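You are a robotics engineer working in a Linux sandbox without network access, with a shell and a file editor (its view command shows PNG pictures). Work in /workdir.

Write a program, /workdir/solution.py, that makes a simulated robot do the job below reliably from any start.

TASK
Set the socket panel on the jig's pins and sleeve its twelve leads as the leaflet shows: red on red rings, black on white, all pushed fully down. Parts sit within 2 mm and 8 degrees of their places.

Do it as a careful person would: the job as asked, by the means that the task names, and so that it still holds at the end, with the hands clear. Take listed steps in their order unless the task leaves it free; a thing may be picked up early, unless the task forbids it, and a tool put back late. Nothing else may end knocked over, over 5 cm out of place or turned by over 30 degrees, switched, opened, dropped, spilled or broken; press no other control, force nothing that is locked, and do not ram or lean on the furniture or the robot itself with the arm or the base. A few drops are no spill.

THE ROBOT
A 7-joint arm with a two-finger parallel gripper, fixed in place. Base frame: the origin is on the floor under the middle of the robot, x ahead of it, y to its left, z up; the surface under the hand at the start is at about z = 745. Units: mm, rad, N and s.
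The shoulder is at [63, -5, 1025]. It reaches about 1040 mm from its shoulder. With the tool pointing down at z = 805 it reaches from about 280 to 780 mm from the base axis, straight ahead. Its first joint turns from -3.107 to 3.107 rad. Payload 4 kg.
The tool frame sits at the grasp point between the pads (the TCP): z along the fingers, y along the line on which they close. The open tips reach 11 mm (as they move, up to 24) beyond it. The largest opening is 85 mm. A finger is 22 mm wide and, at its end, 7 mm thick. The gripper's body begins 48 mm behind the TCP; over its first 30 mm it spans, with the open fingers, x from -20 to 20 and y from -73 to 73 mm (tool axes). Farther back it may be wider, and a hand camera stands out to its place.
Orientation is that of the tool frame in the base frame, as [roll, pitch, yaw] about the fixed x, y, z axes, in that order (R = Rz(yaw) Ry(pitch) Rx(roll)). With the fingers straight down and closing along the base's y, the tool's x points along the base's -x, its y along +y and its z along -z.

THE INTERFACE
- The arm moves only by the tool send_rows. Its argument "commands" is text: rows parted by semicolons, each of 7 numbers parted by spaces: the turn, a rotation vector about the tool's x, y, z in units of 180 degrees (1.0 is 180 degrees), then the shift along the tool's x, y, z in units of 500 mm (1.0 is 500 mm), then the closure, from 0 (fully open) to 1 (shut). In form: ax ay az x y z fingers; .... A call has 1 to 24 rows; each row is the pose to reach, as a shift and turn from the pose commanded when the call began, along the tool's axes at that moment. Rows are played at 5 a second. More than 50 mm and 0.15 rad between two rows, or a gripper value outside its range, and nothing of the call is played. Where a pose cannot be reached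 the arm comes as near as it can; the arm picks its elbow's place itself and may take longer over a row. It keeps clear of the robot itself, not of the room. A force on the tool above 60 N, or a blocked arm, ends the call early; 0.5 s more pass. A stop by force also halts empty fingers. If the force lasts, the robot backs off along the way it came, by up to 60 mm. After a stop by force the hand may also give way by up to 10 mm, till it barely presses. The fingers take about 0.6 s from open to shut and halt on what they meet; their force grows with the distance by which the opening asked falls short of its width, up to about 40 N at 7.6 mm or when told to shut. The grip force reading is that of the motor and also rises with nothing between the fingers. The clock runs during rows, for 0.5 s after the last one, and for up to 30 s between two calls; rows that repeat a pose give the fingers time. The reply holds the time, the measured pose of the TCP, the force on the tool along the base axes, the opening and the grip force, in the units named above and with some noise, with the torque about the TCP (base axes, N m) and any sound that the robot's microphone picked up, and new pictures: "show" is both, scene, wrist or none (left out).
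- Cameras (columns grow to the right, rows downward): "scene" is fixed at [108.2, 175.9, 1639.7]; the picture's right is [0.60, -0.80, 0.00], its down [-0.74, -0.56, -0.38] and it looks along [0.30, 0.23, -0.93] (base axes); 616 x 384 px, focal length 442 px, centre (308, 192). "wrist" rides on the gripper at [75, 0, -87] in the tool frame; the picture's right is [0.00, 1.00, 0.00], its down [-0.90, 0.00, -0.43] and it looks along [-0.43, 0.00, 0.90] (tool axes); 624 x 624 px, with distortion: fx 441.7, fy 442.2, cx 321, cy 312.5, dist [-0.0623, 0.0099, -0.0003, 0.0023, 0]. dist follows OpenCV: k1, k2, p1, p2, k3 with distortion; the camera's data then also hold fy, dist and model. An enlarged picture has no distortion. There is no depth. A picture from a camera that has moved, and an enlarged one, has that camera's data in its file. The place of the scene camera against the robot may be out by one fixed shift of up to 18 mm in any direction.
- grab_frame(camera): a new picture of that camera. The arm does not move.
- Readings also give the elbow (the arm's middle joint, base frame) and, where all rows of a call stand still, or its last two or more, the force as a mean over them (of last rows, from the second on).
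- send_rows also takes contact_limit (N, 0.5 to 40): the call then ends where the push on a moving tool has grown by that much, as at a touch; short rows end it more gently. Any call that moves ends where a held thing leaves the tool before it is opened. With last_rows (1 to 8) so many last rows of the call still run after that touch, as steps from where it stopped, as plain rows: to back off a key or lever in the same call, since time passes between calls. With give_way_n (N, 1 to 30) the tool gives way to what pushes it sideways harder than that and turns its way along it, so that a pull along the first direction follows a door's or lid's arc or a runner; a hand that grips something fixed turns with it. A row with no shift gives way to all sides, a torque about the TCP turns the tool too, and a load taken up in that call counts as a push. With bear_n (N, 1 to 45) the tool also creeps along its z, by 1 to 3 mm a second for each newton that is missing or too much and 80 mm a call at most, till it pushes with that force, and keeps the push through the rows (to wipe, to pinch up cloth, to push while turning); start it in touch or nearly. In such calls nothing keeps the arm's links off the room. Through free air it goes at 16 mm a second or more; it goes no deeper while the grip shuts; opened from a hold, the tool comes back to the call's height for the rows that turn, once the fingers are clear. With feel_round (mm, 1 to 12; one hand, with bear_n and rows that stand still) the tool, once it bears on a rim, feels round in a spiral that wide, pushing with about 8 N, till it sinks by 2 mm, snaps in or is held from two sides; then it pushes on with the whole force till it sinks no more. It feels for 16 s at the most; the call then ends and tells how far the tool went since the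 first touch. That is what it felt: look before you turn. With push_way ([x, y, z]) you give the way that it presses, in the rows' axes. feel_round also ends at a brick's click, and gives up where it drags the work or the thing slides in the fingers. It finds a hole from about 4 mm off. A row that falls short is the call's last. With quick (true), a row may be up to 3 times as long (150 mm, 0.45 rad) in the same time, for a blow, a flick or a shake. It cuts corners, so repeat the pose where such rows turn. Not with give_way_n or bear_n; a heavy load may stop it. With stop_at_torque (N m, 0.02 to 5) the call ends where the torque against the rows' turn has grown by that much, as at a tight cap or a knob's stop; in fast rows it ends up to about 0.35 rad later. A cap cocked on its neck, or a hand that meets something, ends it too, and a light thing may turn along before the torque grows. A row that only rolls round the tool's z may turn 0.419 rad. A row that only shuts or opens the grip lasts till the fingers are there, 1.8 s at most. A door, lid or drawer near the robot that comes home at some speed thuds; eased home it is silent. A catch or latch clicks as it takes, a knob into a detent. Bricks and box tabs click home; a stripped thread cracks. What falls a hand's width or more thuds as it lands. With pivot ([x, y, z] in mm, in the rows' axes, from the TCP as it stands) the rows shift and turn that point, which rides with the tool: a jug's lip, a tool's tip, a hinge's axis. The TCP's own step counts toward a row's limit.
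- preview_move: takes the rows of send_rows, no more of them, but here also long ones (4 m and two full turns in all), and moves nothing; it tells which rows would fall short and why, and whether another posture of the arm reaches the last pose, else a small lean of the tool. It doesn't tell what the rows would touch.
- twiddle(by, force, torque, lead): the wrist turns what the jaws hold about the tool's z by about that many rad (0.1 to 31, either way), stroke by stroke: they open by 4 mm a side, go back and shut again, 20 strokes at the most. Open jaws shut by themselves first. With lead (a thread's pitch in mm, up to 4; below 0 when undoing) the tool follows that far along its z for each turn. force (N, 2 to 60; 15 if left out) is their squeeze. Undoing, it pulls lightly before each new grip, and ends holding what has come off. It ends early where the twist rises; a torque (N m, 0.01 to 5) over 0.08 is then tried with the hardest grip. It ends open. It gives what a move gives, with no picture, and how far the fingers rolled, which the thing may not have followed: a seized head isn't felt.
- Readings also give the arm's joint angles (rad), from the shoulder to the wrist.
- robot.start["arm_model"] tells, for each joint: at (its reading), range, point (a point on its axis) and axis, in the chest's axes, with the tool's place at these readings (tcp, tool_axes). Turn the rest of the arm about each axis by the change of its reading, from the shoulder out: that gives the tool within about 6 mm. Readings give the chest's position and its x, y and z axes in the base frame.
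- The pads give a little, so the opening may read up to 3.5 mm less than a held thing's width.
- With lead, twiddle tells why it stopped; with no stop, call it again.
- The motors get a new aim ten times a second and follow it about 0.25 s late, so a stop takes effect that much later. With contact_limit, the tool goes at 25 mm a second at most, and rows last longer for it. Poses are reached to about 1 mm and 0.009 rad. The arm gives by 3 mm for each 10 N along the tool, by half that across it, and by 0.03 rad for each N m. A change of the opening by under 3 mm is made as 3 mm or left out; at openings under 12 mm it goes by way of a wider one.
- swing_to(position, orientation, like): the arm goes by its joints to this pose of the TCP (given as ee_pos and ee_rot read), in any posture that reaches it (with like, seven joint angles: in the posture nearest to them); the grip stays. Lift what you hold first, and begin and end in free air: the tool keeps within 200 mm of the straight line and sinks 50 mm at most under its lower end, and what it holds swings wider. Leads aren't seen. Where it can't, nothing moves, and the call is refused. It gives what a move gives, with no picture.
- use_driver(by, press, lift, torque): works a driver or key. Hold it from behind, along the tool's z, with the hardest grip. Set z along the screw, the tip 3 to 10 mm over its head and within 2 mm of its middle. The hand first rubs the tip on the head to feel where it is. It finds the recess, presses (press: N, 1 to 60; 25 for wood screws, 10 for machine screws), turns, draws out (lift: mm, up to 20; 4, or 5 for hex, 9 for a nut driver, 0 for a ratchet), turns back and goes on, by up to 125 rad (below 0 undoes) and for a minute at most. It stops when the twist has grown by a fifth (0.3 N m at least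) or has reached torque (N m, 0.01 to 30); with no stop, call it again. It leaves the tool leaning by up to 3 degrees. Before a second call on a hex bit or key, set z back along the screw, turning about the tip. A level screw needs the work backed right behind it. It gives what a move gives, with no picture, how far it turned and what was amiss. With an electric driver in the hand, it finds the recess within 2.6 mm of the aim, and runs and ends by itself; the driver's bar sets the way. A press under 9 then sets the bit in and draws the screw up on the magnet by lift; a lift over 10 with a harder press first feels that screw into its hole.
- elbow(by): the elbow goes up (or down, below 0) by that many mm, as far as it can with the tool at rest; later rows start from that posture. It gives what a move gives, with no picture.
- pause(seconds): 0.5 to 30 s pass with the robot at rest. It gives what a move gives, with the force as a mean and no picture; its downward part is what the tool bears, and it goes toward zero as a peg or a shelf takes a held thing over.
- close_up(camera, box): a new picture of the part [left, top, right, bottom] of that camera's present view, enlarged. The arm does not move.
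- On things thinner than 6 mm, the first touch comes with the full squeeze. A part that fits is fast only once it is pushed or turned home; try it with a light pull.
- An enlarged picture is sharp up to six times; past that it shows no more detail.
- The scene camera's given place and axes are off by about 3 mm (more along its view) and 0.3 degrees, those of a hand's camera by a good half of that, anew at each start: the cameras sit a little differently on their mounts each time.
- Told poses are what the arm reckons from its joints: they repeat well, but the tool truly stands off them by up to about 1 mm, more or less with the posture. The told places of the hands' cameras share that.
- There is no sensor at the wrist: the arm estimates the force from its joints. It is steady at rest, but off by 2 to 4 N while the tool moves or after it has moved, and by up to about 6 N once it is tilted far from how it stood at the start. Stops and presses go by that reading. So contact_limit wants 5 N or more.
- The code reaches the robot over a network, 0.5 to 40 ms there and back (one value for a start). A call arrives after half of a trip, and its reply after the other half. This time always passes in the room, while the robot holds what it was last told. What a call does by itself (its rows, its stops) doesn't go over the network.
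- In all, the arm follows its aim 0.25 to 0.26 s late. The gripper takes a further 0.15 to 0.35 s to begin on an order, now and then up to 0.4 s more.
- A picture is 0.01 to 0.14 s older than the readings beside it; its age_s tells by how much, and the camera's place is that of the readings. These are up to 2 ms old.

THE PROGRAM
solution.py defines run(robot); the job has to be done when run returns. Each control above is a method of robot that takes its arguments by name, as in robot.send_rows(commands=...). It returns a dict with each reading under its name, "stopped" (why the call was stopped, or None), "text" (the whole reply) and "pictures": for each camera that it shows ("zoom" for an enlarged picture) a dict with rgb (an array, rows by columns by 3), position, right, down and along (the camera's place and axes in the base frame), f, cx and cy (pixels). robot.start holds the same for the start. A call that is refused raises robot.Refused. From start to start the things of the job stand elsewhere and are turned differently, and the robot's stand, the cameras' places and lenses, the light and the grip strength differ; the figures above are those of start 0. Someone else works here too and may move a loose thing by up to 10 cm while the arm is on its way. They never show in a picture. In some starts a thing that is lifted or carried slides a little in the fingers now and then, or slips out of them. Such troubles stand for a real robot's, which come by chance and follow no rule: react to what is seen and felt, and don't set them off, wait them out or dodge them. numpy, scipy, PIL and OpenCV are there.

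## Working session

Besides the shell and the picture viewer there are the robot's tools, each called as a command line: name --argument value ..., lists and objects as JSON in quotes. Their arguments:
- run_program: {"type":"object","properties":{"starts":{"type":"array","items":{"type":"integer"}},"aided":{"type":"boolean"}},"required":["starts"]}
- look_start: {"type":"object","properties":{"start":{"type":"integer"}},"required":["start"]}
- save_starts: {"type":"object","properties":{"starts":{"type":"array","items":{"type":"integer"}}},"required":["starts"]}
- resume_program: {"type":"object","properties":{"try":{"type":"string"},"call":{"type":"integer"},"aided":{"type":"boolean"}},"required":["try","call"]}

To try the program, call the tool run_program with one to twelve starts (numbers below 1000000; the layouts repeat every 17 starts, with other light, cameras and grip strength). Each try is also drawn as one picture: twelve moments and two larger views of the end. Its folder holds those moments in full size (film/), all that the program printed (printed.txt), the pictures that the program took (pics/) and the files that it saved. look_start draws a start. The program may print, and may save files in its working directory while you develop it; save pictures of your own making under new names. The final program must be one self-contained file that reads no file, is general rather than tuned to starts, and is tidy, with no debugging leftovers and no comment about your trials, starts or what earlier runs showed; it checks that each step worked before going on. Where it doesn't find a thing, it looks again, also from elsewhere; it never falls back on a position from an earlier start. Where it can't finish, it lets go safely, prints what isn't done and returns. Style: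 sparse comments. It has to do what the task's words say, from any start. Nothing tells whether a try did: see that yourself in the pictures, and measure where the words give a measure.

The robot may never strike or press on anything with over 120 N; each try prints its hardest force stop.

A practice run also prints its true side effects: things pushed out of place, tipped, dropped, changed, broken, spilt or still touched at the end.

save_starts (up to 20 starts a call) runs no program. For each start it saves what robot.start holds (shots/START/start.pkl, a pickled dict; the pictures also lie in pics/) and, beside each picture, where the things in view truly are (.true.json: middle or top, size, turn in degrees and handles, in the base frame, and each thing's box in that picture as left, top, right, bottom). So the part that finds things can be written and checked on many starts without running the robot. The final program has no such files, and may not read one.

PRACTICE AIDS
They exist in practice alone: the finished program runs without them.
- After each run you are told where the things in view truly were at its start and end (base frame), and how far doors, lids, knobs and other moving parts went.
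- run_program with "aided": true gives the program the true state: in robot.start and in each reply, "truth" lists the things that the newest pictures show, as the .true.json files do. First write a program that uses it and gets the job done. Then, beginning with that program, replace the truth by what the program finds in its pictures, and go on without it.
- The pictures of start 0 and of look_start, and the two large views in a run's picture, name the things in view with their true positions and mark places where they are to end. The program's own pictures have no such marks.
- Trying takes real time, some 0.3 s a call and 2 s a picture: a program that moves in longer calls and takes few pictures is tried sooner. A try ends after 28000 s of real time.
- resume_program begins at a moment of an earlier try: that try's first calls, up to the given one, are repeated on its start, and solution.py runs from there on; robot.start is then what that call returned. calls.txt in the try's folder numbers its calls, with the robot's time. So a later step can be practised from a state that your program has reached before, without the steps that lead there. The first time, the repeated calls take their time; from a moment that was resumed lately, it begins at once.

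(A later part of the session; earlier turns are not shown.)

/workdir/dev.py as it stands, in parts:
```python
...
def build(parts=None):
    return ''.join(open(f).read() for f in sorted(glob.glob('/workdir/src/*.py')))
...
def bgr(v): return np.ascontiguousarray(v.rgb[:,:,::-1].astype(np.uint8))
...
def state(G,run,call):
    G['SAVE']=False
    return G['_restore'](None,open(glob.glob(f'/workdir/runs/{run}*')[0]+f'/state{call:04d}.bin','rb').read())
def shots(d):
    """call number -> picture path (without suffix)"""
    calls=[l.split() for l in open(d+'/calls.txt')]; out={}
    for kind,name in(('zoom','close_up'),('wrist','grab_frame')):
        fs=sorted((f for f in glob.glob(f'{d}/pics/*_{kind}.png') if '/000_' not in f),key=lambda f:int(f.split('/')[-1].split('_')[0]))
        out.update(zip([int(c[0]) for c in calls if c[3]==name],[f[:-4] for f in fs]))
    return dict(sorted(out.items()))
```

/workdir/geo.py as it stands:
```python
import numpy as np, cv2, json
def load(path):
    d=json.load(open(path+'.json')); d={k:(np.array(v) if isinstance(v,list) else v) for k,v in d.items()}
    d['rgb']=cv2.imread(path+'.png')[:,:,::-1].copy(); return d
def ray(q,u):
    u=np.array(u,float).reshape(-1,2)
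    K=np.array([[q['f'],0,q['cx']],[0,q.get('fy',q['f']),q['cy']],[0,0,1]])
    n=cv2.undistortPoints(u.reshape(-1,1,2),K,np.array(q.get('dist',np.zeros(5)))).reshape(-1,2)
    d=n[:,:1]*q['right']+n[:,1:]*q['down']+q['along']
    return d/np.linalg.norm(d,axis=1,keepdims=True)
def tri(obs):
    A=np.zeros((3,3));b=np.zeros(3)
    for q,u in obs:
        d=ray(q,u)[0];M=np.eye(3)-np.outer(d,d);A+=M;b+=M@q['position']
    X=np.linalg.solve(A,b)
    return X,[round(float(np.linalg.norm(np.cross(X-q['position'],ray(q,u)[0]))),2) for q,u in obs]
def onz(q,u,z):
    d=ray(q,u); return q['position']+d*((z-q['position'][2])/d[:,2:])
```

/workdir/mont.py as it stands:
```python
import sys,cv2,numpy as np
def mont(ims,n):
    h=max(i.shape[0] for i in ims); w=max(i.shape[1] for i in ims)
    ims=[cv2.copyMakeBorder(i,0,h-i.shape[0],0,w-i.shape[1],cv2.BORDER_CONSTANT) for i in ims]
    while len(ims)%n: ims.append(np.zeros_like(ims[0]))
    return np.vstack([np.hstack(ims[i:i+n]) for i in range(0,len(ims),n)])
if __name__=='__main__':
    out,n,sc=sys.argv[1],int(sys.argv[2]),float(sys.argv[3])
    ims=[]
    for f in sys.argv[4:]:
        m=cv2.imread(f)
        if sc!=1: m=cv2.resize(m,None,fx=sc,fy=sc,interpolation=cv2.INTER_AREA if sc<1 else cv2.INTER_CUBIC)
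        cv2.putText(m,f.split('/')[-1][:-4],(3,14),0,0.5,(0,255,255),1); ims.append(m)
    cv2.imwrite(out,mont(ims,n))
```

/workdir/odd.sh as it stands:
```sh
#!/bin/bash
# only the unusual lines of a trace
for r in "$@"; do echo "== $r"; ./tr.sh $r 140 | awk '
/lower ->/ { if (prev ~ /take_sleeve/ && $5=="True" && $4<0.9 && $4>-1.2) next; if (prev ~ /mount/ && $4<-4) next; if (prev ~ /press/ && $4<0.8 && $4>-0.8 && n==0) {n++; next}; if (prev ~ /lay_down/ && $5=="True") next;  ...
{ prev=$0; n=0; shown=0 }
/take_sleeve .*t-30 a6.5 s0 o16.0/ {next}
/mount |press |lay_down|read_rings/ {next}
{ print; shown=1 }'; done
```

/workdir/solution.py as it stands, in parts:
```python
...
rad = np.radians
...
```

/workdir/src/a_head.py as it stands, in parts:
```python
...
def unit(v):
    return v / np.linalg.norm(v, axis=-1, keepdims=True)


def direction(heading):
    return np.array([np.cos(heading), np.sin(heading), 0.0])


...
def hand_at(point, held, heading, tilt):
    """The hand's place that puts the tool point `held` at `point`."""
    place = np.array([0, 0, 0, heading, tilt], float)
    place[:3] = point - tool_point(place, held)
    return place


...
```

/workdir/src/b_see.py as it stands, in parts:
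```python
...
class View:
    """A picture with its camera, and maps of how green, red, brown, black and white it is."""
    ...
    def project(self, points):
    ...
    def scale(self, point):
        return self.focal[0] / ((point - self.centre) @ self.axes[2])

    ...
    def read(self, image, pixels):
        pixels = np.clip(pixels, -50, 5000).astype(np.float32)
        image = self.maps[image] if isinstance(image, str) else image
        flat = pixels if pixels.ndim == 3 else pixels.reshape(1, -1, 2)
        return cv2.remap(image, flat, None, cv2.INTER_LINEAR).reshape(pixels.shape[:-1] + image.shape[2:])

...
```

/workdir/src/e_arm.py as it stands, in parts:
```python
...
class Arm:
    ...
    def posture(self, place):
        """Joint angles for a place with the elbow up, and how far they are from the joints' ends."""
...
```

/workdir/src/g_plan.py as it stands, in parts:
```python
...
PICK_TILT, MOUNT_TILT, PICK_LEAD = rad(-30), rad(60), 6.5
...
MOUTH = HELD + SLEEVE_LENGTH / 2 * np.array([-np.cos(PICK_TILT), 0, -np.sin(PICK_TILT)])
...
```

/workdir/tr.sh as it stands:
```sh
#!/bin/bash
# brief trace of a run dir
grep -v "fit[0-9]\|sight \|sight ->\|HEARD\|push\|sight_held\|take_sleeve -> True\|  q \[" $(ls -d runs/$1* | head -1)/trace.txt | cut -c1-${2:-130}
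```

```bash
cd /workdir && python t7.py 2>&1 | cut -c1-260
```

```text
0 12 / 12 max 1.6 min score [0.88 0.78] 0.5s 7.0s []
1 12 / 12 max 3.7 min score [0.89 0.58] 0.5s 7.3s [('off', 'black', [1.1, 2.3, -0.5], ((1.2), 0.92)), ('off', 'black', [0.3, 3.1, -0.5], ((1.17), 0.83)), ('off', 'red', [1.3, 3.5, 0.5], ((0.98), 0.62))]
2 12 / 12 max 2.2 min score [0.68 0.61] 0.4s 6.2s [('false', 'black', [246.0, -229.0, -22.0], ((0.28), 0.81))]
3 12 / 12 max 3.5 min score [0.87 0.86] 0.4s 6.8s [('off', 'black', [-2.9, -0.4, -0.5], ((1.47), 0.9)), ('off', 'black', [-2.6, -2.4, -0.5], ((1.41), 0.99)), ('off', 'black', [-2.4, -0.8, 0.5], ((1.21), 0.96)), ('off', 'black', [-2.2, -1.2, 0.5], ((1.16), 0.87
4 12 / 12 max 2.2 min score [0.37 0.73] 0.4s 5.9s [('false', 'black', [-59.0, 5.0, -10.0], ((0.3), 0.51))]
5 12 / 12 max 2.9 min score [0.64 0.6 ] 0.4s 6.2s [('off', 'black', [1.9, -2.1, -0.5], ((1.07), 0.72)), ('off', 'red', [1.6, -2.4, -0.5], ((0.92), 0.86)), ('false', 'black', [204.0, -72.0, -10.0], ((0.43), 0.53))]
6 12 / 12 max 2.1 min score [0.75 0.6 ] 0.4s 7.0s []
7 12 / 12 max 2.2 min score [0.73 0.63] 0.4s 6.4s []
8 12 / 12 max 1.8 min score [0.89 0.74] 0.4s 6.4s []
10 12 / 12 max 2.4 min score [0.89 0.64] 0.4s 7.0s []
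11 12 / 12 max 1.1 min score [0.85 0.56] 0.4s 6.8s []
12 12 / 12 max 2.0 min score [0.86 0.76] 0.4s 6.2s []
13 12 / 12 max 4.4 min score [0.67 0.51] 0.4s 6.3s [('off', 'black', [-2.1, 1.9, -0.5], ((1.04), 0.51)), ('off', 'red', [0.4, 2.8, -0.5], ((0.89), 0.95)), ('off', 'black', [-2.8, 3.4, -0.5], ((0.89), 0.9)), ('off', 'black', [-2.6, 1.9, -0.5], ((0.75), 0.93))]
14 12 / 12 max 1.8 min score [0.88 0.74] 0.4s 6.8s [('false', 'black', [249.0, -225.0, -22.0], ((0.43), 0.66))]
15 12 / 12 max 2.4 min score [0.87 0.51] 0.4s 6.1s []
16 12 / 12 max 1.3 min score [0.64 0.78] 0.3s 5.6s [('false', 'black', [-162.0, -222.0, -22.0], ((0.42), 0.58))]
```

```bash
cd /workdir && cat src/*.py exp/dbg.py > solution.py && python -c "import solution" && rm -f trace.txt
```

```text
(no output)
```

run_program --starts '[210,211,217,218,208,215]'

```text
start 210: the program crashed; ended at 417 s after 232 calls; force stops 0; side effects: sl sleeve is still touched; picture: runs/037_start210/film.png
truly, at the start (base frame, mm): twelve-up socket panel middle [384.0, 446.0, 763.0], turned -42.0 degrees; long black sleeve middle [256.0, 503.0, 749.0], turned -6.0 degrees; long black sleeve middle [474.0, 460.0, 749.0], turned -170.0 degrees; long black sleeve middle [547.0, 273.0, 749.0], turned 174.0 degrees; long black sleeve middle [360.0, 375.0, 749.0], turned 25.0 degrees; long black sleeve middle [483.0, 508.0, 761.0], turned -59.0 degrees; long black sleeve middle [367.0, 563.0, 759.0], turned 70.0 degrees; long black sleeve middle [523.0, 476.0, 761.0], turned 90.0 degrees; long black sleeve middle [570.0, 425.0, 760.0], turned 171.0 degrees; long red sleeve middle [518.0, 315.0, 749.0], turned -141.0 degrees; long red sleeve middle [545.0, 348.0, 749.0], turned 62.0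 degrees; long red sleeve middle [695.0, 390.0, 749.0], turned -97.0 degrees; long red sleeve middle [572.0, 480.0, 761.0], turned -110.0 degrees
truly, at the end (base frame, mm): twelve-up socket panel middle [532.0, 482.0, 779.0], turned -45.0 degrees; long black sleeve middle [256.0, 503.0, 749.0], turned -6.0 degrees; long black sleeve middle [474.0, 460.0, 749.0], turned -170.0 degrees; long black sleeve middle [547.0, 273.0, 749.0], turned 174.0 degrees; long black sleeve middle [360.0, 375.0, 749.0], turned 25.0 degrees; long black sleeve middle [472.0, 641.0, 748.0], turned -155.0 degrees; long black sleeve middle [367.0, 563.0, 759.0], turned 70.0 degrees; long black sleeve middle [511.0, 380.0, 748.0], turned -132.0 degrees; long red sleeve middle [518.0, 315.0, 749.0], turned -141.0 degrees; long red sleeve middle [535.0, 478.0, 818.0], turned -44.0 degrees; long red sleeve middle [473.0, 343.0, 748.0], turned 75.0 degrees; leaflet middle [602.0, 736.0, 878.0], turned -64.0 degrees
Traceback (most recent call last):
  File "solution.py", line 1618, in run
    def run(robot): _run(_Rb(robot))
                    ~~~~^^^^^^^^^^^^
  File "solution.py", line 1517, in run
    job.work()
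    ~~~~~~~~^^
  File "solution.py", line 1475, in work
    self.sleeve_all()
    ~~~~~~~~~~~~~~~^^
  File "solution.py", line 1488, in sleeve_all
    self.mount(index, colour)
    ~~~~~~~~~~^^^^^^^^^^^^^^^
  File "solution.py", line 1553, in g
    try: r=f(self,*a,**k)
           ~^^^^^^^^^^^^^
  File "solution.py", line 1402, in mount
    self.go(hand_at(waiting, MOUTH, heading, MOUNT_TILT))
    ~~~~~~~^^^^^^^^^^^^^^^^^^^^^^^^^^^^^^^^^^^^^^^^^^^^^^
  File "solution.py", line 1571, in _g
    if JOINTS or np.abs(q-self.arm.joints).max()>1.0: print(' '*_D[0]+'  q',_fmt(self.arm.joints),'planned',_fmt(q))
                        ~^~~~~~~~~~~~~~~~
TypeError: unsupported operand type(s) for -: 'NoneType' and 'float'

start 211: the program ran to its end; ended at 975 s after 613 calls; force stops 0; side effects: none; picture: runs/037_start211/film.png
truly, at the start (base frame, mm): twelve-up socket panel middle [347.0, 300.0, 763.0], turned -55.0 degrees; long black sleeve middle [244.0, 422.0, 749.0], turned -63.0 degrees; long black sleeve middle [353.0, 549.0, 759.0], turned 82.0 degrees; long black sleeve middle [256.0, 509.0, 749.0], turned 97.0 degrees; long black sleeve middle [270.0, 459.0, 749.0], turned -44.0 degrees; long black sleeve middle [398.0, 381.0, 749.0], turned -154.0 degrees; long black sleeve middle [175.0, 482.0, 749.0], turned -103.0 degrees; long black sleeve middle [307.0, 545.0, 759.0], turned 24.0 degrees; long black sleeve middle [603.0, 301.0, 748.0], turned -59.0 degrees; long red sleeve middle [523.0, 432.0, 749.0], turned 54.0 degrees; long red sleeve middle [419.0, 345.0, 749.0], turned 14.0 degrees; long red sleeve middle [618.0, 212.0, 759.0], turned -160.0 degrees; long red sleeve middle [520.0, 341.0, 761.0], turned -120.0 degrees
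truly, at the end (base frame, mm):

start 217: the program ran to its end; ended at 2382 s after 1595 calls; force stops 0; side effects: none; picture: runs/037_start217/film.png
truly, at the start (base frame, mm): twelve-up socket panel middle [315.0, 331.0, 763.0], turned 134.0 degrees; long black sleeve middle [203.0, 600.0, 749.0], turned -78.0 degrees; long black sleeve middle [418.0, 373.0, 761.0], turned -40.0 degrees; long black sleeve middle [410.0, 516.0, 749.0], turned -45.0 degrees; long black sleeve middle [494.0, 118.0, 749.0], turned 55.0 degrees; long black sleeve middle [482.0, 340.0, 761.0], turned 63.0 degrees; long black sleeve middle [193.0, 364.0, 749.0], turned -131.0 degrees; long black sleeve middle [381.0, 200.0, 749.0], turned -154.0 degrees; long black sleeve middle [443.0, 337.0, 761.0], turned 154.0 degrees; long red sleeve middle [515.0, 311.0, 761.0], turned -55.0 degrees; long red sleeve middle [639.0, 342.0, 749.0], turned 45.0 degrees; long red sleeve middle [722.0, 191.0, 749.0], turned -172.0 degrees; long red sleeve middle [571.0, 351.0, 749.0], turned -115.0 degrees
truly, at the end (base frame, mm): twelve-up socket panel middle [315.0, 331.0, 763.0], turned 134.0 degrees; long black sleeve middle [203.0, 600.0, 749.0], turned -78.0 degrees; long black sleeve middle [418.0, 373.0, 761.0], turned -40.0 degrees; long black sleeve middle [410.0, 516.0, 749.0], turned -45.0 degrees; long black sleeve middle [494.0, 118.0, 749.0], turned 55.0 degrees; long black sleeve middle [423.0, 241.0, 748.0], turned -46.0 degrees; long black sleeve middle [193.0, 364.0, 749.0], turned -131.0 degrees; long black sleeve middle [381.0, 200.0, 749.0], turned -154.0 degrees; long black sleeve middle [462.0, 221.0, 748.0], turned -29.0 degrees; long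 red sleeve middle [515.0, 311.0, 761.0], turned -55.0 degrees; long red sleeve middle [639.0, 342.0, 749.0], turned 45.0 degrees; long red sleeve middle [571.0, 351.0, 749.0], turned -115.0 degrees; leaflet middle [655.0, 512.0, 878.0], turned -41.0 degrees
Trouble: the jig could not be cleared.
Trouble: the jig could not be cleared.
Trouble: the jig could not be cleared.
Trouble: the jig could not be cleared.
Trouble: the jig could not be cleared.
Trouble: the jig could not be cleared.
Trouble: the jig could not be cleared.
Trouble: the jig could not be cleared.
Trouble: the jig could not be cleared.
Trouble: the jig could not be cleared.
Trouble: the jig could not be cleared.
Trouble: the jig could not be cleared.
Not done: the panel is not on the pins.
Not done: 12 leads are bare and 0 sleeves are not pushed home.

start 218: the program ran to its end; ended at 1037 s after 657 calls; force stops 0; side effects: none; picture: runs/037_start218/film.png
truly, at the start (base frame, mm): twelve-up socket panel middle [391.0, 398.0, 763.0], turned -53.0 degrees; long black sleeve middle [249.0, 486.0, 749.0], turned 43.0 degrees; long black sleeve middle [434.0, 490.0, 761.0], turned -169.0 degrees; long black sleeve middle [310.0, 491.0, 749.0], turned 19.0 degrees; long black sleeve middle [296.0, 728.0, 749.0], turned 93.0 degrees; long black sleeve middle [496.0, 430.0, 760.0], turned -176.0 degrees; long black sleeve middle [524.0, 537.0, 749.0], turned 171.0 degrees; long black sleeve middle [623.0, 457.0, 749.0], turned -32.0 degrees; long black sleeve middle [499.0, 301.0, 749.0], turned 65.0 degrees; long red sleeve middle [530.0, 503.0, 748.0], turned -130.0 degrees; long red sleeve middle [709.0, 300.0, 749.0], turned -15.0 degrees; long red sleeve middle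 [686.0, 392.0, 749.0], turned -64.0 degrees; long red sleeve middle [434.0, 565.0, 761.0], turned -30.0 degrees; probe block middle [878.0, 37.0, 760.0], turned -39.0 degrees
truly, at the end (base frame, mm): twelve-up socket panel middle [461.0, 482.0, 779.0], turned -45.0 degrees; long black sleeve middle [443.0, 482.0, 783.0], turned -42.0 degrees; long black sleeve middle [443.0, 519.0, 783.0], turned -46.0 degrees; long black sleeve middle [406.0, 519.0, 783.0], turned -51.0 degrees; long black sleeve middle [498.0, 463.0, 783.0], turned -4.0 degrees; long black sleeve middle [498.0, 427.0, 783.0], turned -158.0 degrees; long black sleeve middle [516.0, 445.0, 783.0], turned 89.0 degrees; long black sleeve middle [461.0, 500.0, 783.0], turned -44.0 degrees; long black sleeve middle [461.0, 463.0, 783.0], turned -49.0 degrees; long red sleeve middle [480.0, 482.0, 783.0], turned 23.0 degrees; long red sleeve middle [479.0, 445.0, 783.0], turned -44.0 degrees; long red sleeve middle [424.0, 500.0, 783.0], turned -43.0 degrees; long red sleeve middle [425.0, 537.0, 783.0], turned 1.0 degrees; leaflet middle [587.0, 708.0, 878.0], turned -52.0 degrees

start 208: the program ran to its end; ended at 1388 s after 892 calls; force stops 0; side effects: none; picture: runs/037_start208/film.png
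truly, at the start (base frame, mm): twelve-up socket panel middle [450.0, 243.0, 763.0], turned -46.0 degrees; long black sleeve middle [109.0, 552.0, 749.0], turned 39.0 degrees; long black sleeve middle [243.0, 736.0, 749.0], turned 6.0 degrees; long black sleeve middle [191.0, 658.0, 748.0], turned -18.0 degrees; long black sleeve middle [348.0, 404.0, 749.0], turned 174.0 degrees; long black sleeve middle [175.0, 688.0, 749.0], turned -51.0 degrees; long black sleeve middle [149.0, 559.0, 749.0], turned -8.0 degrees; long black sleeve middle [239.0, 547.0, 759.0], turned -98.0 degrees; long black sleeve middle [379.0, 608.0, 749.0], turned 110.0 degrees; long red sleeve middle [372.0, 373.0, 749.0], turned 45.0 degrees; long red sleeve middle [457.0, 523.0, 749.0], turned 21.0 degrees; long red sleeve middle [411.0, 554.0, 748.0], turned -126.0 degrees; long red sleeve middle [487.0, 122.0, 749.0], turned -27.0 degrees; probe block middle [843.0, 1.0, 760.0], turned -39.0 degrees
truly, at the end (base frame, mm): twelve-up socket panel middle [425.0, 447.0, 779.0], turned -45.0 degrees; long black sleeve middle [109.0, 552.0, 749.0], turned 39.0 degrees; long black sleeve middle [243.0, 736.0, 749.0], turned 6.0 degrees; long black sleeve middle [191.0, 658.0, 748.0], turned -18.0 degrees; long black sleeve middle [348.0, 404.0, 749.0], turned 174.0 degrees; long black sleeve middle [175.0, 688.0, 749.0], turned -51.0 degrees; long black sleeve middle [149.0, 559.0, 749.0], turned -8.0 degrees; long black sleeve middle [239.0, 547.0, 759.0], turned -98.0 degrees; long black sleeve middle [379.0, 608.0, 749.0], turned 110.0 degrees; long red sleeve middle [389.0, 465.0, 784.0], turned -39.0 degrees; long red sleeve middle [388.0, 502.0, 784.0], turned -70.0 degrees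; long red sleeve middle [444.0, 410.0, 784.0], turned -150.0 degrees; long red sleeve middle [462.0, 199.0, 755.0], turned 89.0 degrees
Trouble: the arm was stopped: stopped in row 11: the held thing left the tool; the command
Trouble: no red sleeve was found.
Trouble: no red sleeve was found.
Trouble: no red sleeve was found.
Trouble: no red sleeve was found.
Trouble: no red sleeve was found.
Trouble: no red sleeve was found.
Trouble: no red sleeve was found.
Trouble: no red sleeve was found.
Trouble: no red sleeve was found.
Trouble: no red sleeve was found.
Trouble: no red sleeve was found.
Not done: 9 leads are bare and 3 sleeves are not pushed home.

start 215: the program ran to its end; ended at 1084 s after 735 calls; force stops 0; side effects: none; picture: runs/037_start215/film.png
truly, at the start (base frame, mm): twelve-up socket panel middle [476.0, 383.0, 763.0], turned -44.0 degrees; long black sleeve middle [297.0, 518.0, 749.0], turned 121.0 degrees; long black sleeve middle [346.0, 505.0, 749.0], turned -151.0 degrees; long black sleeve middle [247.0, 610.0, 749.0], turned 57.0 degrees; long black sleeve middle [481.0, 453.0, 749.0], turned -156.0 degrees; long black sleeve middle [435.0, 558.0, 759.0], turned 82.0 degrees; long black sleeve middle [717.0, 385.0, 749.0], turned -157.0 degrees; long black sleeve middle [526.0, 241.0, 749.0], turned -7.0 degrees; long red sleeve middle [609.0, 214.0, 749.0], turned -6.0 degrees; long red sleeve middle [610.0, 297.0, 749.0], turned -27.0 degrees; long red sleeve middle [685.0, 247.0, 759.0], turned 57.0 degrees
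truly, at the end (base frame, mm): twelve-up socket panel middle [568.0, 447.0, 779.0], turned -45.0 degrees; long black sleeve middle [507.0, 388.0, 748.0], turned -120.0 degrees; long black sleeve middle [481.0, 453.0, 749.0], turned -156.0 degrees; long black sleeve middle [467.0, 365.0, 748.0], turned -158.0 degrees; long black sleeve middle [717.0, 385.0, 749.0], turned -157.0 degrees; long black sleeve middle [526.0, 241.0, 749.0], turned -7.0 degrees; long red sleeve middle [531.0, 465.0, 783.0], turned -156.0 degrees; long red sleeve middle [586.0, 410.0, 783.0], turned 108.0 degrees; long red sleeve middle [586.0, 447.0, 783.0], turned -112.0 degrees; leaflet middle [752.0, 600.0, 878.0], turned -40.0 degrees
Trouble: the arm cannot reach a lead.
Trouble: there is no way for the arm.
Trouble: the arm was stopped: stopped in row 10: the held thing left the tool; the command
Trouble: there is no way for the arm.
Trouble: there is no way for the arm.
Trouble: there is no way for the arm.
Trouble: there is no way for the arm.
Trouble: there is no way for the arm.
Trouble: there is no way for the arm.
Trouble: there is no way for the arm.
Trouble: there is no way for the arm.
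Trouble: there is no way for the arm.
Not done: 8 leads are bare and 0 sleeves are not pushed home.
```

```bash
cd /workdir; ./odd.sh 037_start215 | sed -n 1,60p | cut -c1-200; echo; ./tr.sh 037_start210 170 | tail -12
```

```text
== 037_start215
[0s #0] stand_clear
[6s #3] survey
[14s #9] take_sleeve red[547.3, 488.8, 760.5, 0.6] G(turn0 t0 a7 s0 o16.0 m4.5)
[58s #28] inspect [567.83, 447.28, 770.0, 5.5, 0.0]
[68s #35] take_panel G(turn0 t0 a0 s0 o64 m5.0)
 lower -> h -0.50 False off 0.01 -0.14 w 64.5
  take_panel -> True w 49.9
[82s #44] set_panel G(turn0 t0 a0 s0 o64 m5.0) [567.52, 446.47, 773.24, 5.5, 0.0]
 lower -> h 9.16 True off -0.14 -0.38 w 0.0
  set_panel -> True w 64.5
Trouble: the arm cannot reach a lead.
[124s #76] stand_clear
[137s #84] check_leads
  check_leads -> [] []
[146s #89] survey
   PREVIEW  24: joint 4 at its end (1 is at the shoulder); short by 13.0 mm and 0.052 rad; no clear posture reaches the l [1.24 0.92 0.48 1.
   PREVIEW  24: joint 4 at its end (1 is at the shoulder); short by 13.0 mm and 0.052 rad; no clear posture reaches the l [1.24 0.92 0.48 1.
   PREVIEW  24: joint 4 at its end (1 is at the shoulder); short by 13.0 mm and 0.052 rad; no clear posture reaches the l [1.24 0.92 0.48 1.
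Trouble: there is no way for the arm.
[184s #114] stand_clear
[197s #122] check_leads
  check_leads -> [] []
[206s #127] survey
   STOP send_rows stopped in row 10: the held thing left the tool; the commanded pose is now the measured one
Trouble: the arm was stopped: stopped in row 10: the held thing left the tool; the commanded pose is now the measured one.
[246s #151] stand_clear
[249s #153] check_leads
  check_leads -> [] []
[257s #157] survey
   PREVIEW  24: joint 4 at its end (1 is at the shoulder); short by 11.0 mm and 0.052 rad; no clear posture reaches the l [-0.18  0.94 -0.84
   PREVIEW  24: joint 4 at its end (1 is at the shoulder); short by 12.0 mm and 0.035 rad; no clear posture reaches the l [-0.18  0.94 -0.84
   PREVIEW  24: joint 4 at its end (1 is at the shoulder); short by 11.0 mm and 0.052 rad; no clear posture reaches the l [-0.24  0.69 -1.18
   PREVIEW  24: joint 4 at its end (1 is at the shoulder); short by 12.0 mm and 0.035 rad; no clear posture reaches the l [-0.24  0.69 -1.18
   PREVIEW  24: joint 4 at its end (1 is at the shoulder); short by 11.0 mm and 0.052 rad; no clear posture reaches the l [-0.24  0.69 -1.18
   PREVIEW  24: joint 4 at its end (1 is at the shoulder); short by 12.0 mm and 0.035 rad; no clear posture reaches the l [-0.24  0.69 -1.18
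Trouble: there is no way for the arm.
[300s #215] stand_clear
[313s #223] check_leads
  check_leads -> [] []
[324s #228] survey
[362s #250] mount 1 red
 lower -> h 0.17 True off 0.55 -0.44 w 6.8
 lower -> h 1.02 True off -0.34 -0.17 w 6.8
   PREVIEW  21: joint 7 at its end (1 is at the shoulder); short by 1.0 mm and 0.087 rad; another posture of the arm reac [ 0.04  0.83 -0.75
   PREVIEW  21: joint 7 at its end (1 is at the shoulder); short by 3.0 mm and 0.157 rad; another posture of the arm reac [ 0.04  0.83 -0.75
   PREVIEW  20: joint 7 at its end (1 is at the shoulder); short by 1.0 mm and 0.122 rad; another posture of the arm reac [ 0.04  0.83 -0.75
   PREVIEW  22: joint 7 at its end (1 is at the shoulder); short by 17.0 mm and 0.314 rad; another posture of the arm rea [ 0.04  0.83 -0.75
   PREVIEW  24: joint 6, 7 at its end (1 is at the shoulder); short by 61.0 mm and 0.332 rad; another posture of the arm  [ 0.04  0.83 -0.75
 lower -> h 0.01 True off 0.19 0.11 w 16.1
   PREVIEW  24: joint 4 at its end (1 is at the shoulder); short by 14.0 mm and 0.052 rad; no clear posture reaches the l [ 0.88  1.24 -0.03
   PREVIEW  24: joint 4 at its end (1 is at the shoulder); short by 14.0 mm and 0.052 rad; no clear posture reaches the l [ 0.88  1.24 -0.03
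   PREVIEW  24: joint 4 at its end (1 is at the shoulder); short by 14.0 mm and 0.052 rad; no clear posture reaches the l [ 0.88  1.24 -0.03
Trouble: there is no way for the arm.
[439s #301] stand_clear
[452s #309] check_leads
  check_leads -> [] []
[459s #313] survey
   PREVIEW  17: joint 4 at its end (1 is at the shoulder); short by 8.0 mm and 0.035 rad; no clear posture reaches the la [ 1.46  1.22 -0.13
   PREVIEW  19: joint 4 at its end (1 is at the shoulder); short by 9.0 mm and 0.035 rad; no clear posture reaches the la [ 1.46  1.22 -0.13

[339s #184] inspect [531.19, 482.81, 770.0, 5.5, 0.0]
[356s #190] take_panel G(turn180 t0 a0 s0 o64 m5.0)
 lower -> h -0.60 False off 0.56 -0.02 w 64.0
  take_panel -> True w 50.0
[370s #199] set_panel G(turn180 t0 a0 s0 o64 m5.0) [531.16, 482.89, 772.76, 5.5, 0.0]
 lower -> h -0.03 True off 0.03 -0.52 w 50.0
  set_panel -> True w 64.8
[383s #210] read_rings
  read_rings -> list12 w 85.0
[391s #217] take_sleeve red[544.5, 348.6, 748.5, 2.6] G(turn0 t-30 a6.5 s0 o16.0 m4.5)
 lower -> h -0.28 True off 0.13 -0.07 w 15.7
[412s #230] mount 1 red
```

View /workdir/runs/037_start215/film.png

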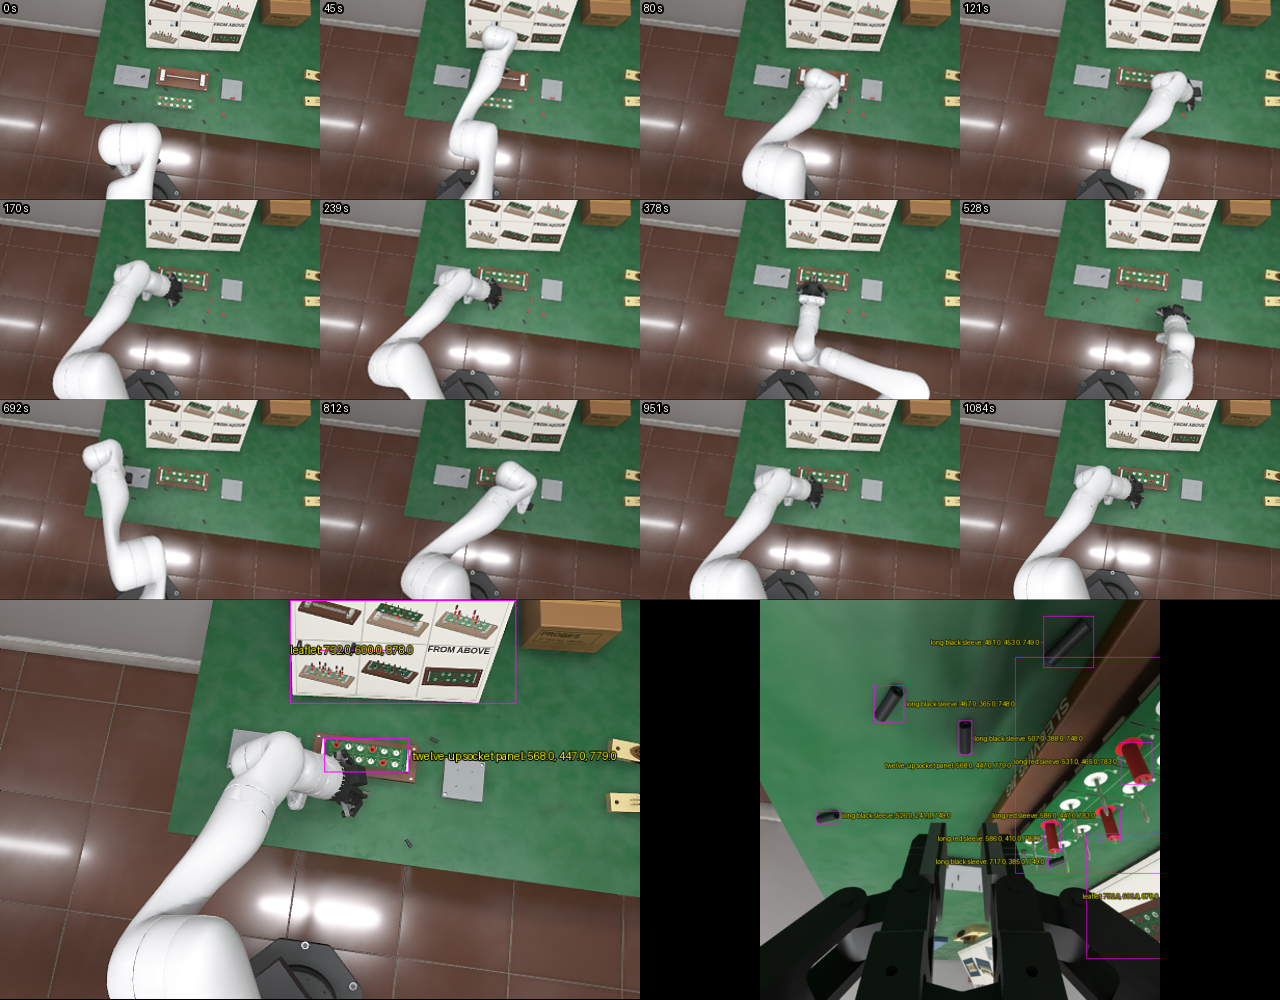

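```bash
cd /workdir && cat > t17.py <<'EOF'
from dev import *
exec(build()+open('exp/dbg.py').read())
P=builtins.print
job=state(globals(),'037_start215',76); w=job.world; arm=job.arm
P(arm.shoulder,arm.links,arm.low,arm.high)
for r in (420,480,540,600,660,700,740):
    P('r',r)
    for off in (0,15,30,45,60,75,90,105):
        az=0.8; tip=np.r_[arm.shoulder[:2]+r*direction(az)[:2],796]
        h=hand_at(tip,MOUTH,az+rad(off),MOUNT_TILT); q,room=arm.posture(h)
        if q is not None: P('  ',off,f'{room:.2f}',q)
EOF
python t17.py; grep -h "set_panel G" runs/03[4-7]*/trace.txt | sed 's/.*) //' | cut -c1-40
```

```text
[  60.1    0.  1024.8] (np.float64(420.78784440618057), np.float64(314.4333474681082), np.float64(309.5009854588512)) [-3.05 -2.2  -3.05  0.03 -3.05 -2.04 -3.05] [3.05 2.2  3.05 2.53 3.05 2.04 3.05]
r 420
   0 -0.36 [ 0.8   1.38  0.    2.89 -3.14  2.17 -3.14]
   15 -0.25 [ 0.31  1.19  0.    2.78 -2.5   1.7  -2.61]
   30 -0.05 [ 0.09  0.99 -0.    2.58 -2.09  1.23 -2.72]
   45 0.05 [ 0.04  0.91 -0.    2.34 -1.66  1.05 -3.01]
   60 0.28 [-0.32  1.   -0.54  2.1  -1.01  0.68  2.78]
   75 0.42 [-0.12  0.99 -0.36  1.86 -0.79  0.99  2.64]
   90 0.42 [ 0.09  1.03 -0.17  1.62 -0.71  1.29  2.63]
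   105 0.46 [ 0.19  1.1  -0.17  1.38 -0.56  1.49  2.6 ]
r 480
   0 -0.15 [ 0.8   1.07 -0.    2.68  3.14  1.65 -3.14]
   15 -0.07 [ 0.44  1.01 -0.    2.61 -2.61  1.44 -2.87]
   30 0.11 [ 0.23  0.93 -0.    2.43 -2.15  1.15 -2.94]
   45 -0.05 [ 0.16  0.91 -0.    2.2  -1.69  1.04  3.1 ]
   60 0.41 [-0.21  1.02 -0.53  1.95 -1.01  0.71  2.65]
   75 0.44 [ 0.08  1.01 -0.18  1.69 -0.93  1.14  2.61]
   90 0.46 [ 0.26  1.09 -0.    1.41 -0.84  1.44  2.6 ]
   105 0.38 [ 0.33  1.19 -0.    1.13 -0.7   1.66  2.56]
r 540
   0 0.04 [ 0.41  1.04 -0.52  2.49  3.01  1.38 -2.68]
   15 0.10 [ 0.38  0.94 -0.18  2.43 -2.7   1.17 -2.88]
   30 0.27 [-0.06  1.   -0.54  2.26 -2.33  0.71 -2.76]
   45 0.12 [ 0.25  0.92 -0.    2.04 -1.7   1.01  2.93]
   60 0.40 [ 0.12  0.99 -0.18  1.78 -1.22  0.98  2.66]
   75 0.51 [ 0.26  1.06 -0.    1.49 -1.05  1.29  2.55]
   90 0.53 [ 0.31  1.17 -0.    1.17 -0.87  1.52  2.46]
   105 0.33 [ 0.27  1.33 -0.31  0.8  -0.5   1.71  2.29]
r 600
   0 0.07 [ 0.41  1.   -0.53  2.3   2.98  1.16 -2.65]
   15 0.29 [ 0.96  1.    0.54  2.24 -2.56  1.29  2.73]
   30 0.31 [ 0.78  1.    0.54  2.09 -2.17  1.33  2.75]
   45 0.29 [ 0.32  0.96 -0.    1.86 -1.67  0.98  2.76]
   60 0.51 [ 0.29  1.03 -0.    1.58 -1.3   1.12  2.55]
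   75 0.66 [ 0.31  1.14  0.    1.26 -1.05  1.33  2.4 ]
   90 0.43 [ 0.35  1.29  0.    0.87 -0.89  1.61  2.29]
   105 -0.10 [ 0.41  1.58 -0.    0.15 -0.87  2.03  2.08]
r 660
   0 0.11 [ 1.18  1.    0.54  2.11 -2.95  0.97  2.61]
   15 0.43 [ 0.98  1.01  0.53  2.06 -2.54  1.13  2.62]
   30 0.38 [ 0.7   0.98  0.36  1.9  -2.14  1.11  2.68]
   45 0.46 [ 0.38  1.01 -0.    1.66 -1.63  0.95  2.59]
   60 0.68 [ 0.35  1.1  -0.    1.36 -1.27  1.13  2.38]
   75 0.65 [ 0.35  1.24 -0.    0.98 -1.04  1.39  2.22]
   90 0.12 [ 0.39  1.49 -0.    0.37 -0.94  1.77  2.03]
r 700
   0 0.13 [ 1.17  1.02  0.53  1.98 -2.92  0.86  2.58]
   15 0.37 [ 0.87  0.98  0.36  1.92 -2.53  0.95  2.68]
   30 0.40 [ 0.6   0.99  0.18  1.76 -2.08  0.93  2.65]
   45 0.59 [ 0.41  1.05 -0.    1.52 -1.58  0.93  2.47]
   60 0.80 [ 0.37  1.16 -0.    1.19 -1.24  1.15  2.26]
   75 0.49 [ 0.38  1.34  0.    0.74 -1.04  1.45  2.08]
r 740
   0 0.16 [ 1.14  1.04  0.52  1.84 -2.89  0.76  2.54]
   15 0.45 [ 0.87  1.01  0.35  1.78 -2.49  0.86  2.6 ]
   30 0.44 [ 0.51  1.02 -0.    1.62 -1.99  0.76  2.61]
   45 0.72 [ 0.43  1.1  -0.    1.36 -1.52  0.91  2.33]
   60 0.74 [ 0.4   1.24  0.    0.99 -1.21  1.17  2.12]
   75 0.11 [ 0.4   1.49  0.    0.36 -1.03  1.55  1.88]
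[496.63, 375.43, 772.34, 5.49, 0.0]
[566.73, 376.05, 771.77, 5.5, 0.0]
[354.72, 447.48, 772.53, 5.5, 0.0]
[425.43, 446.88, 772.83, 5.5, 0.0]
[460.33, 411.92, 772.92, 5.5, 0.0]
[390.29, 482.72, 773.01, 5.5, 0.0]
[424.63, 447.07, 773.02, 5.5, 0.0]
[531.16, 482.89, 772.76, 5.5, 0.0]
[496.37, 376.25, 772.66, 5.5, 0.0]
[567.52, 446.47, 773.24, 5.5, 0.0]
[461.06, 482.64, 773.34, 5.5, 0.0]
```

```bash
cd /workdir && head -90 runs/037_start217/trace.txt | grep -v "sight \|  q " | cut -c1-150 | tail -50
```

```text
   fit14 white 0.90 [461.03, 341.46, 770.0, 5.5, 0.0] moved [-0.26, 0.42, 0.0, 0.0, 0.0]
[142s #83] inspect [515.11, 311.39, 760.5, 0.61, 0.0]
   fit15 white 0.80 [461.03, 341.0, 770.0, 5.5, 0.0] moved [0.0, -0.46, 0.0, -0.0, 0.0]
[147s #86] inspect [418.32, 373.71, 760.5, 2.49, 0.0]
   fit16 white 0.90 [461.11, 341.52, 770.0, 5.5, 0.0] moved [0.08, 0.52, 0.0, 0.0, 0.0]
[151s #89] inspect [514.86, 311.35, 760.5, 0.61, 0.0]
   fit17 white 0.80 [461.32, 341.31, 770.0, 5.5, 0.0] moved [0.2, -0.21, 0.0, 0.0, 0.0]
[155s #92] inspect [418.39, 373.82, 760.5, 2.49, 0.0]
   fit18 white 0.90 [461.11, 341.34, 770.0, 5.5, 0.0] moved [-0.21, 0.02, 0.0, -0.0, 0.0]
[160s #95] inspect [515.18, 311.68, 760.5, 0.61, 0.0]
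   fit19 white 0.80 [461.25, 341.12, 770.0, 5.5, 0.0] moved [0.14, -0.22, 0.0, 0.0, 0.0]
[164s #98] inspect [418.41, 373.68, 760.5, 2.49, 0.0]
   fit20 white 0.90 [461.14, 341.54, 770.0, 5.5, 0.0] moved [-0.11, 0.42, 0.0, 0.0, 0.0]
[168s #101] inspect [515.12, 311.33, 760.5, 0.6, 0.0]
   fit21 white 0.80 [461.17, 341.21, 770.0, 5.5, 0.0] moved [0.04, -0.32, 0.0, 0.0, 0.0]
[172s #104] inspect [418.45, 373.8, 760.5, 2.5, 0.0]
   fit22 white 0.90 [461.02, 341.21, 770.0, 5.5, 0.0] moved [-0.16, -0.01, 0.0, -0.0, 0.0]
[176s #107] inspect [515.18, 311.64, 760.5, 0.6, 0.0]
   fit23 white 0.80 [461.29, 341.2, 770.0, 5.5, 0.0] moved [0.28, -0.0, 0.0, -0.0, 0.0]
[180s #110] inspect [418.33, 373.49, 760.5, 2.5, 0.0]
   fit24 white 0.90 [461.09, 341.27, 770.0, 5.5, 0.0] moved [-0.21, 0.06, 0.0, 0.0, 0.0]
[185s #113] inspect [515.13, 311.44, 760.5, 0.6, 0.0]
   fit25 white 0.80 [461.37, 341.39, 770.0, 5.5, 0.0] moved [0.28, 0.12, 0.0, -0.0, 0.0]
[190s #116] inspect [418.38, 373.53, 760.5, 2.5, 0.0]
   fit26 white 0.90 [461.07, 341.59, 770.0, 5.5, 0.0] moved [-0.3, 0.2, 0.0, 0.0, 0.0]
[194s #119] inspect [515.24, 311.72, 760.5, 0.61, 0.0]
   fit27 white 0.79 [461.18, 341.14, 770.0, 5.5, 0.0] moved [0.11, -0.45, 0.0, -0.0, 0.0]
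[197s #122] inspect [418.29, 373.87, 760.5, 2.5, 0.0]
   fit28 white 0.90 [461.09, 341.67, 770.0, 5.5, 0.0] moved [-0.09, 0.54, 0.0, 0.0, 0.0]
[202s #125] inspect [515.11, 311.52, 760.5, 0.61, 0.0]
   fit29 white 0.80 [461.55, 341.21, 770.0, 5.5, 0.0] moved [0.46, -0.46, 0.0, -0.0, 0.0]
[205s #128] inspect [418.36, 373.9, 760.5, 2.49, 0.0]
   fit30 white 0.90 [461.01, 341.38, 770.0, 5.5, 0.0] moved [-0.53, 0.18, 0.0, -0.0, 0.0]
[210s #131] inspect [515.55, 311.57, 760.5, 0.6, 0.0]
   fit31 white 0.80 [461.09, 341.32, 770.0, 5.5, 0.0] moved [0.08, -0.06, 0.0, 0.0, 0.0]
[214s #134] inspect [418.29, 373.73, 760.5, 2.49, 0.0]
   fit32 white 0.90 [461.01, 341.33, 770.0, 5.5, 0.0] moved [-0.08, 0.01, 0.0, -0.0, 0.0]
[219s #137] inspect [515.05, 311.7, 760.5, 0.61, 0.0]
   fit33 white 0.80 [461.3, 341.26, 770.0, 5.5, 0.0] moved [0.29, -0.08, 0.0, 0.0, 0.0]
[224s #140] inspect [418.34, 373.61, 760.5, 2.49, 0.0]
   fit34 white 0.90 [460.93, 341.46, 770.0, 5.5, 0.0] moved [-0.37, 0.2, 0.0, 0.0, 0.0]
[228s #143] inspect [515.18, 311.69, 760.5, 0.62, 0.0]
   fit35 white 0.80 [461.33, 341.24, 770.0, 5.5, 0.0] moved [0.4, -0.21, 0.0, -0.0, 0.0]
[232s #146] inspect [418.17, 373.75, 760.5, 2.5, 0.0]
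   fit36 white 0.90 [461.09, 341.35, 770.0, 5.5, 0.0] moved [-0.24, 0.11, 0.0, -0.0, 0.0]
[236s #149] inspect [515.22, 311.62, 760.5, 0.6, 0.0]
   fit37 white 0.80 [461.44, 340.97, 770.0, 5.5, 0.0] moved [0.36, -0.38, 0.0, 0.0, 0.0]
[241s #152] inspect [418.39, 373.67, 760.5, 2.5, 0.0]
   fit38 white 0.90 [461.06, 341.57, 770.0, 5.5, 0.0] moved [-0.39, 0.59, 0.0, -0.0, 0.0]
[246s #155] inspect [515.38, 311.39, 760.5, 0.61, 0.0]
```

```bash
cd /workdir && ./tr.sh 037_start208 140 | sed -n '/#1[5-9][0-9]\] take_sleeve/,$p' | head -24; cat > t18.py <<'EOF'
from dev import *
exec(build()+open('exp/dbg.py').read())
d='runs/037_start208'; S=shots(d); out=[]
for c,f in S.items():
    if c>200 and c<300 and 'wrist' in f:
        v=View(load(f)); p=np.array([462,199,755.]); u=v.project(p)
        if v.scale(p)>0 and 30<u.min() and u.max()<594:
            im=cv2.resize(bgr(v)[int(u[1])-30:int(u[1])+30,int(u[0])-30:int(u[0])+30],None,fx=4,fy=4,interpolation=cv2.INTER_CUBIC)
            cv2.putText(im,f'{c} {np.degrees(np.arccos(unit(v.centre-p)[2])):.0f}',(3,16),0,.6,(0,255,255),1); out.append(im)
cv2.imwrite('v/a.png',mont(out[:10],5))
EOF
python t18.py
```

```text
(no output)
```

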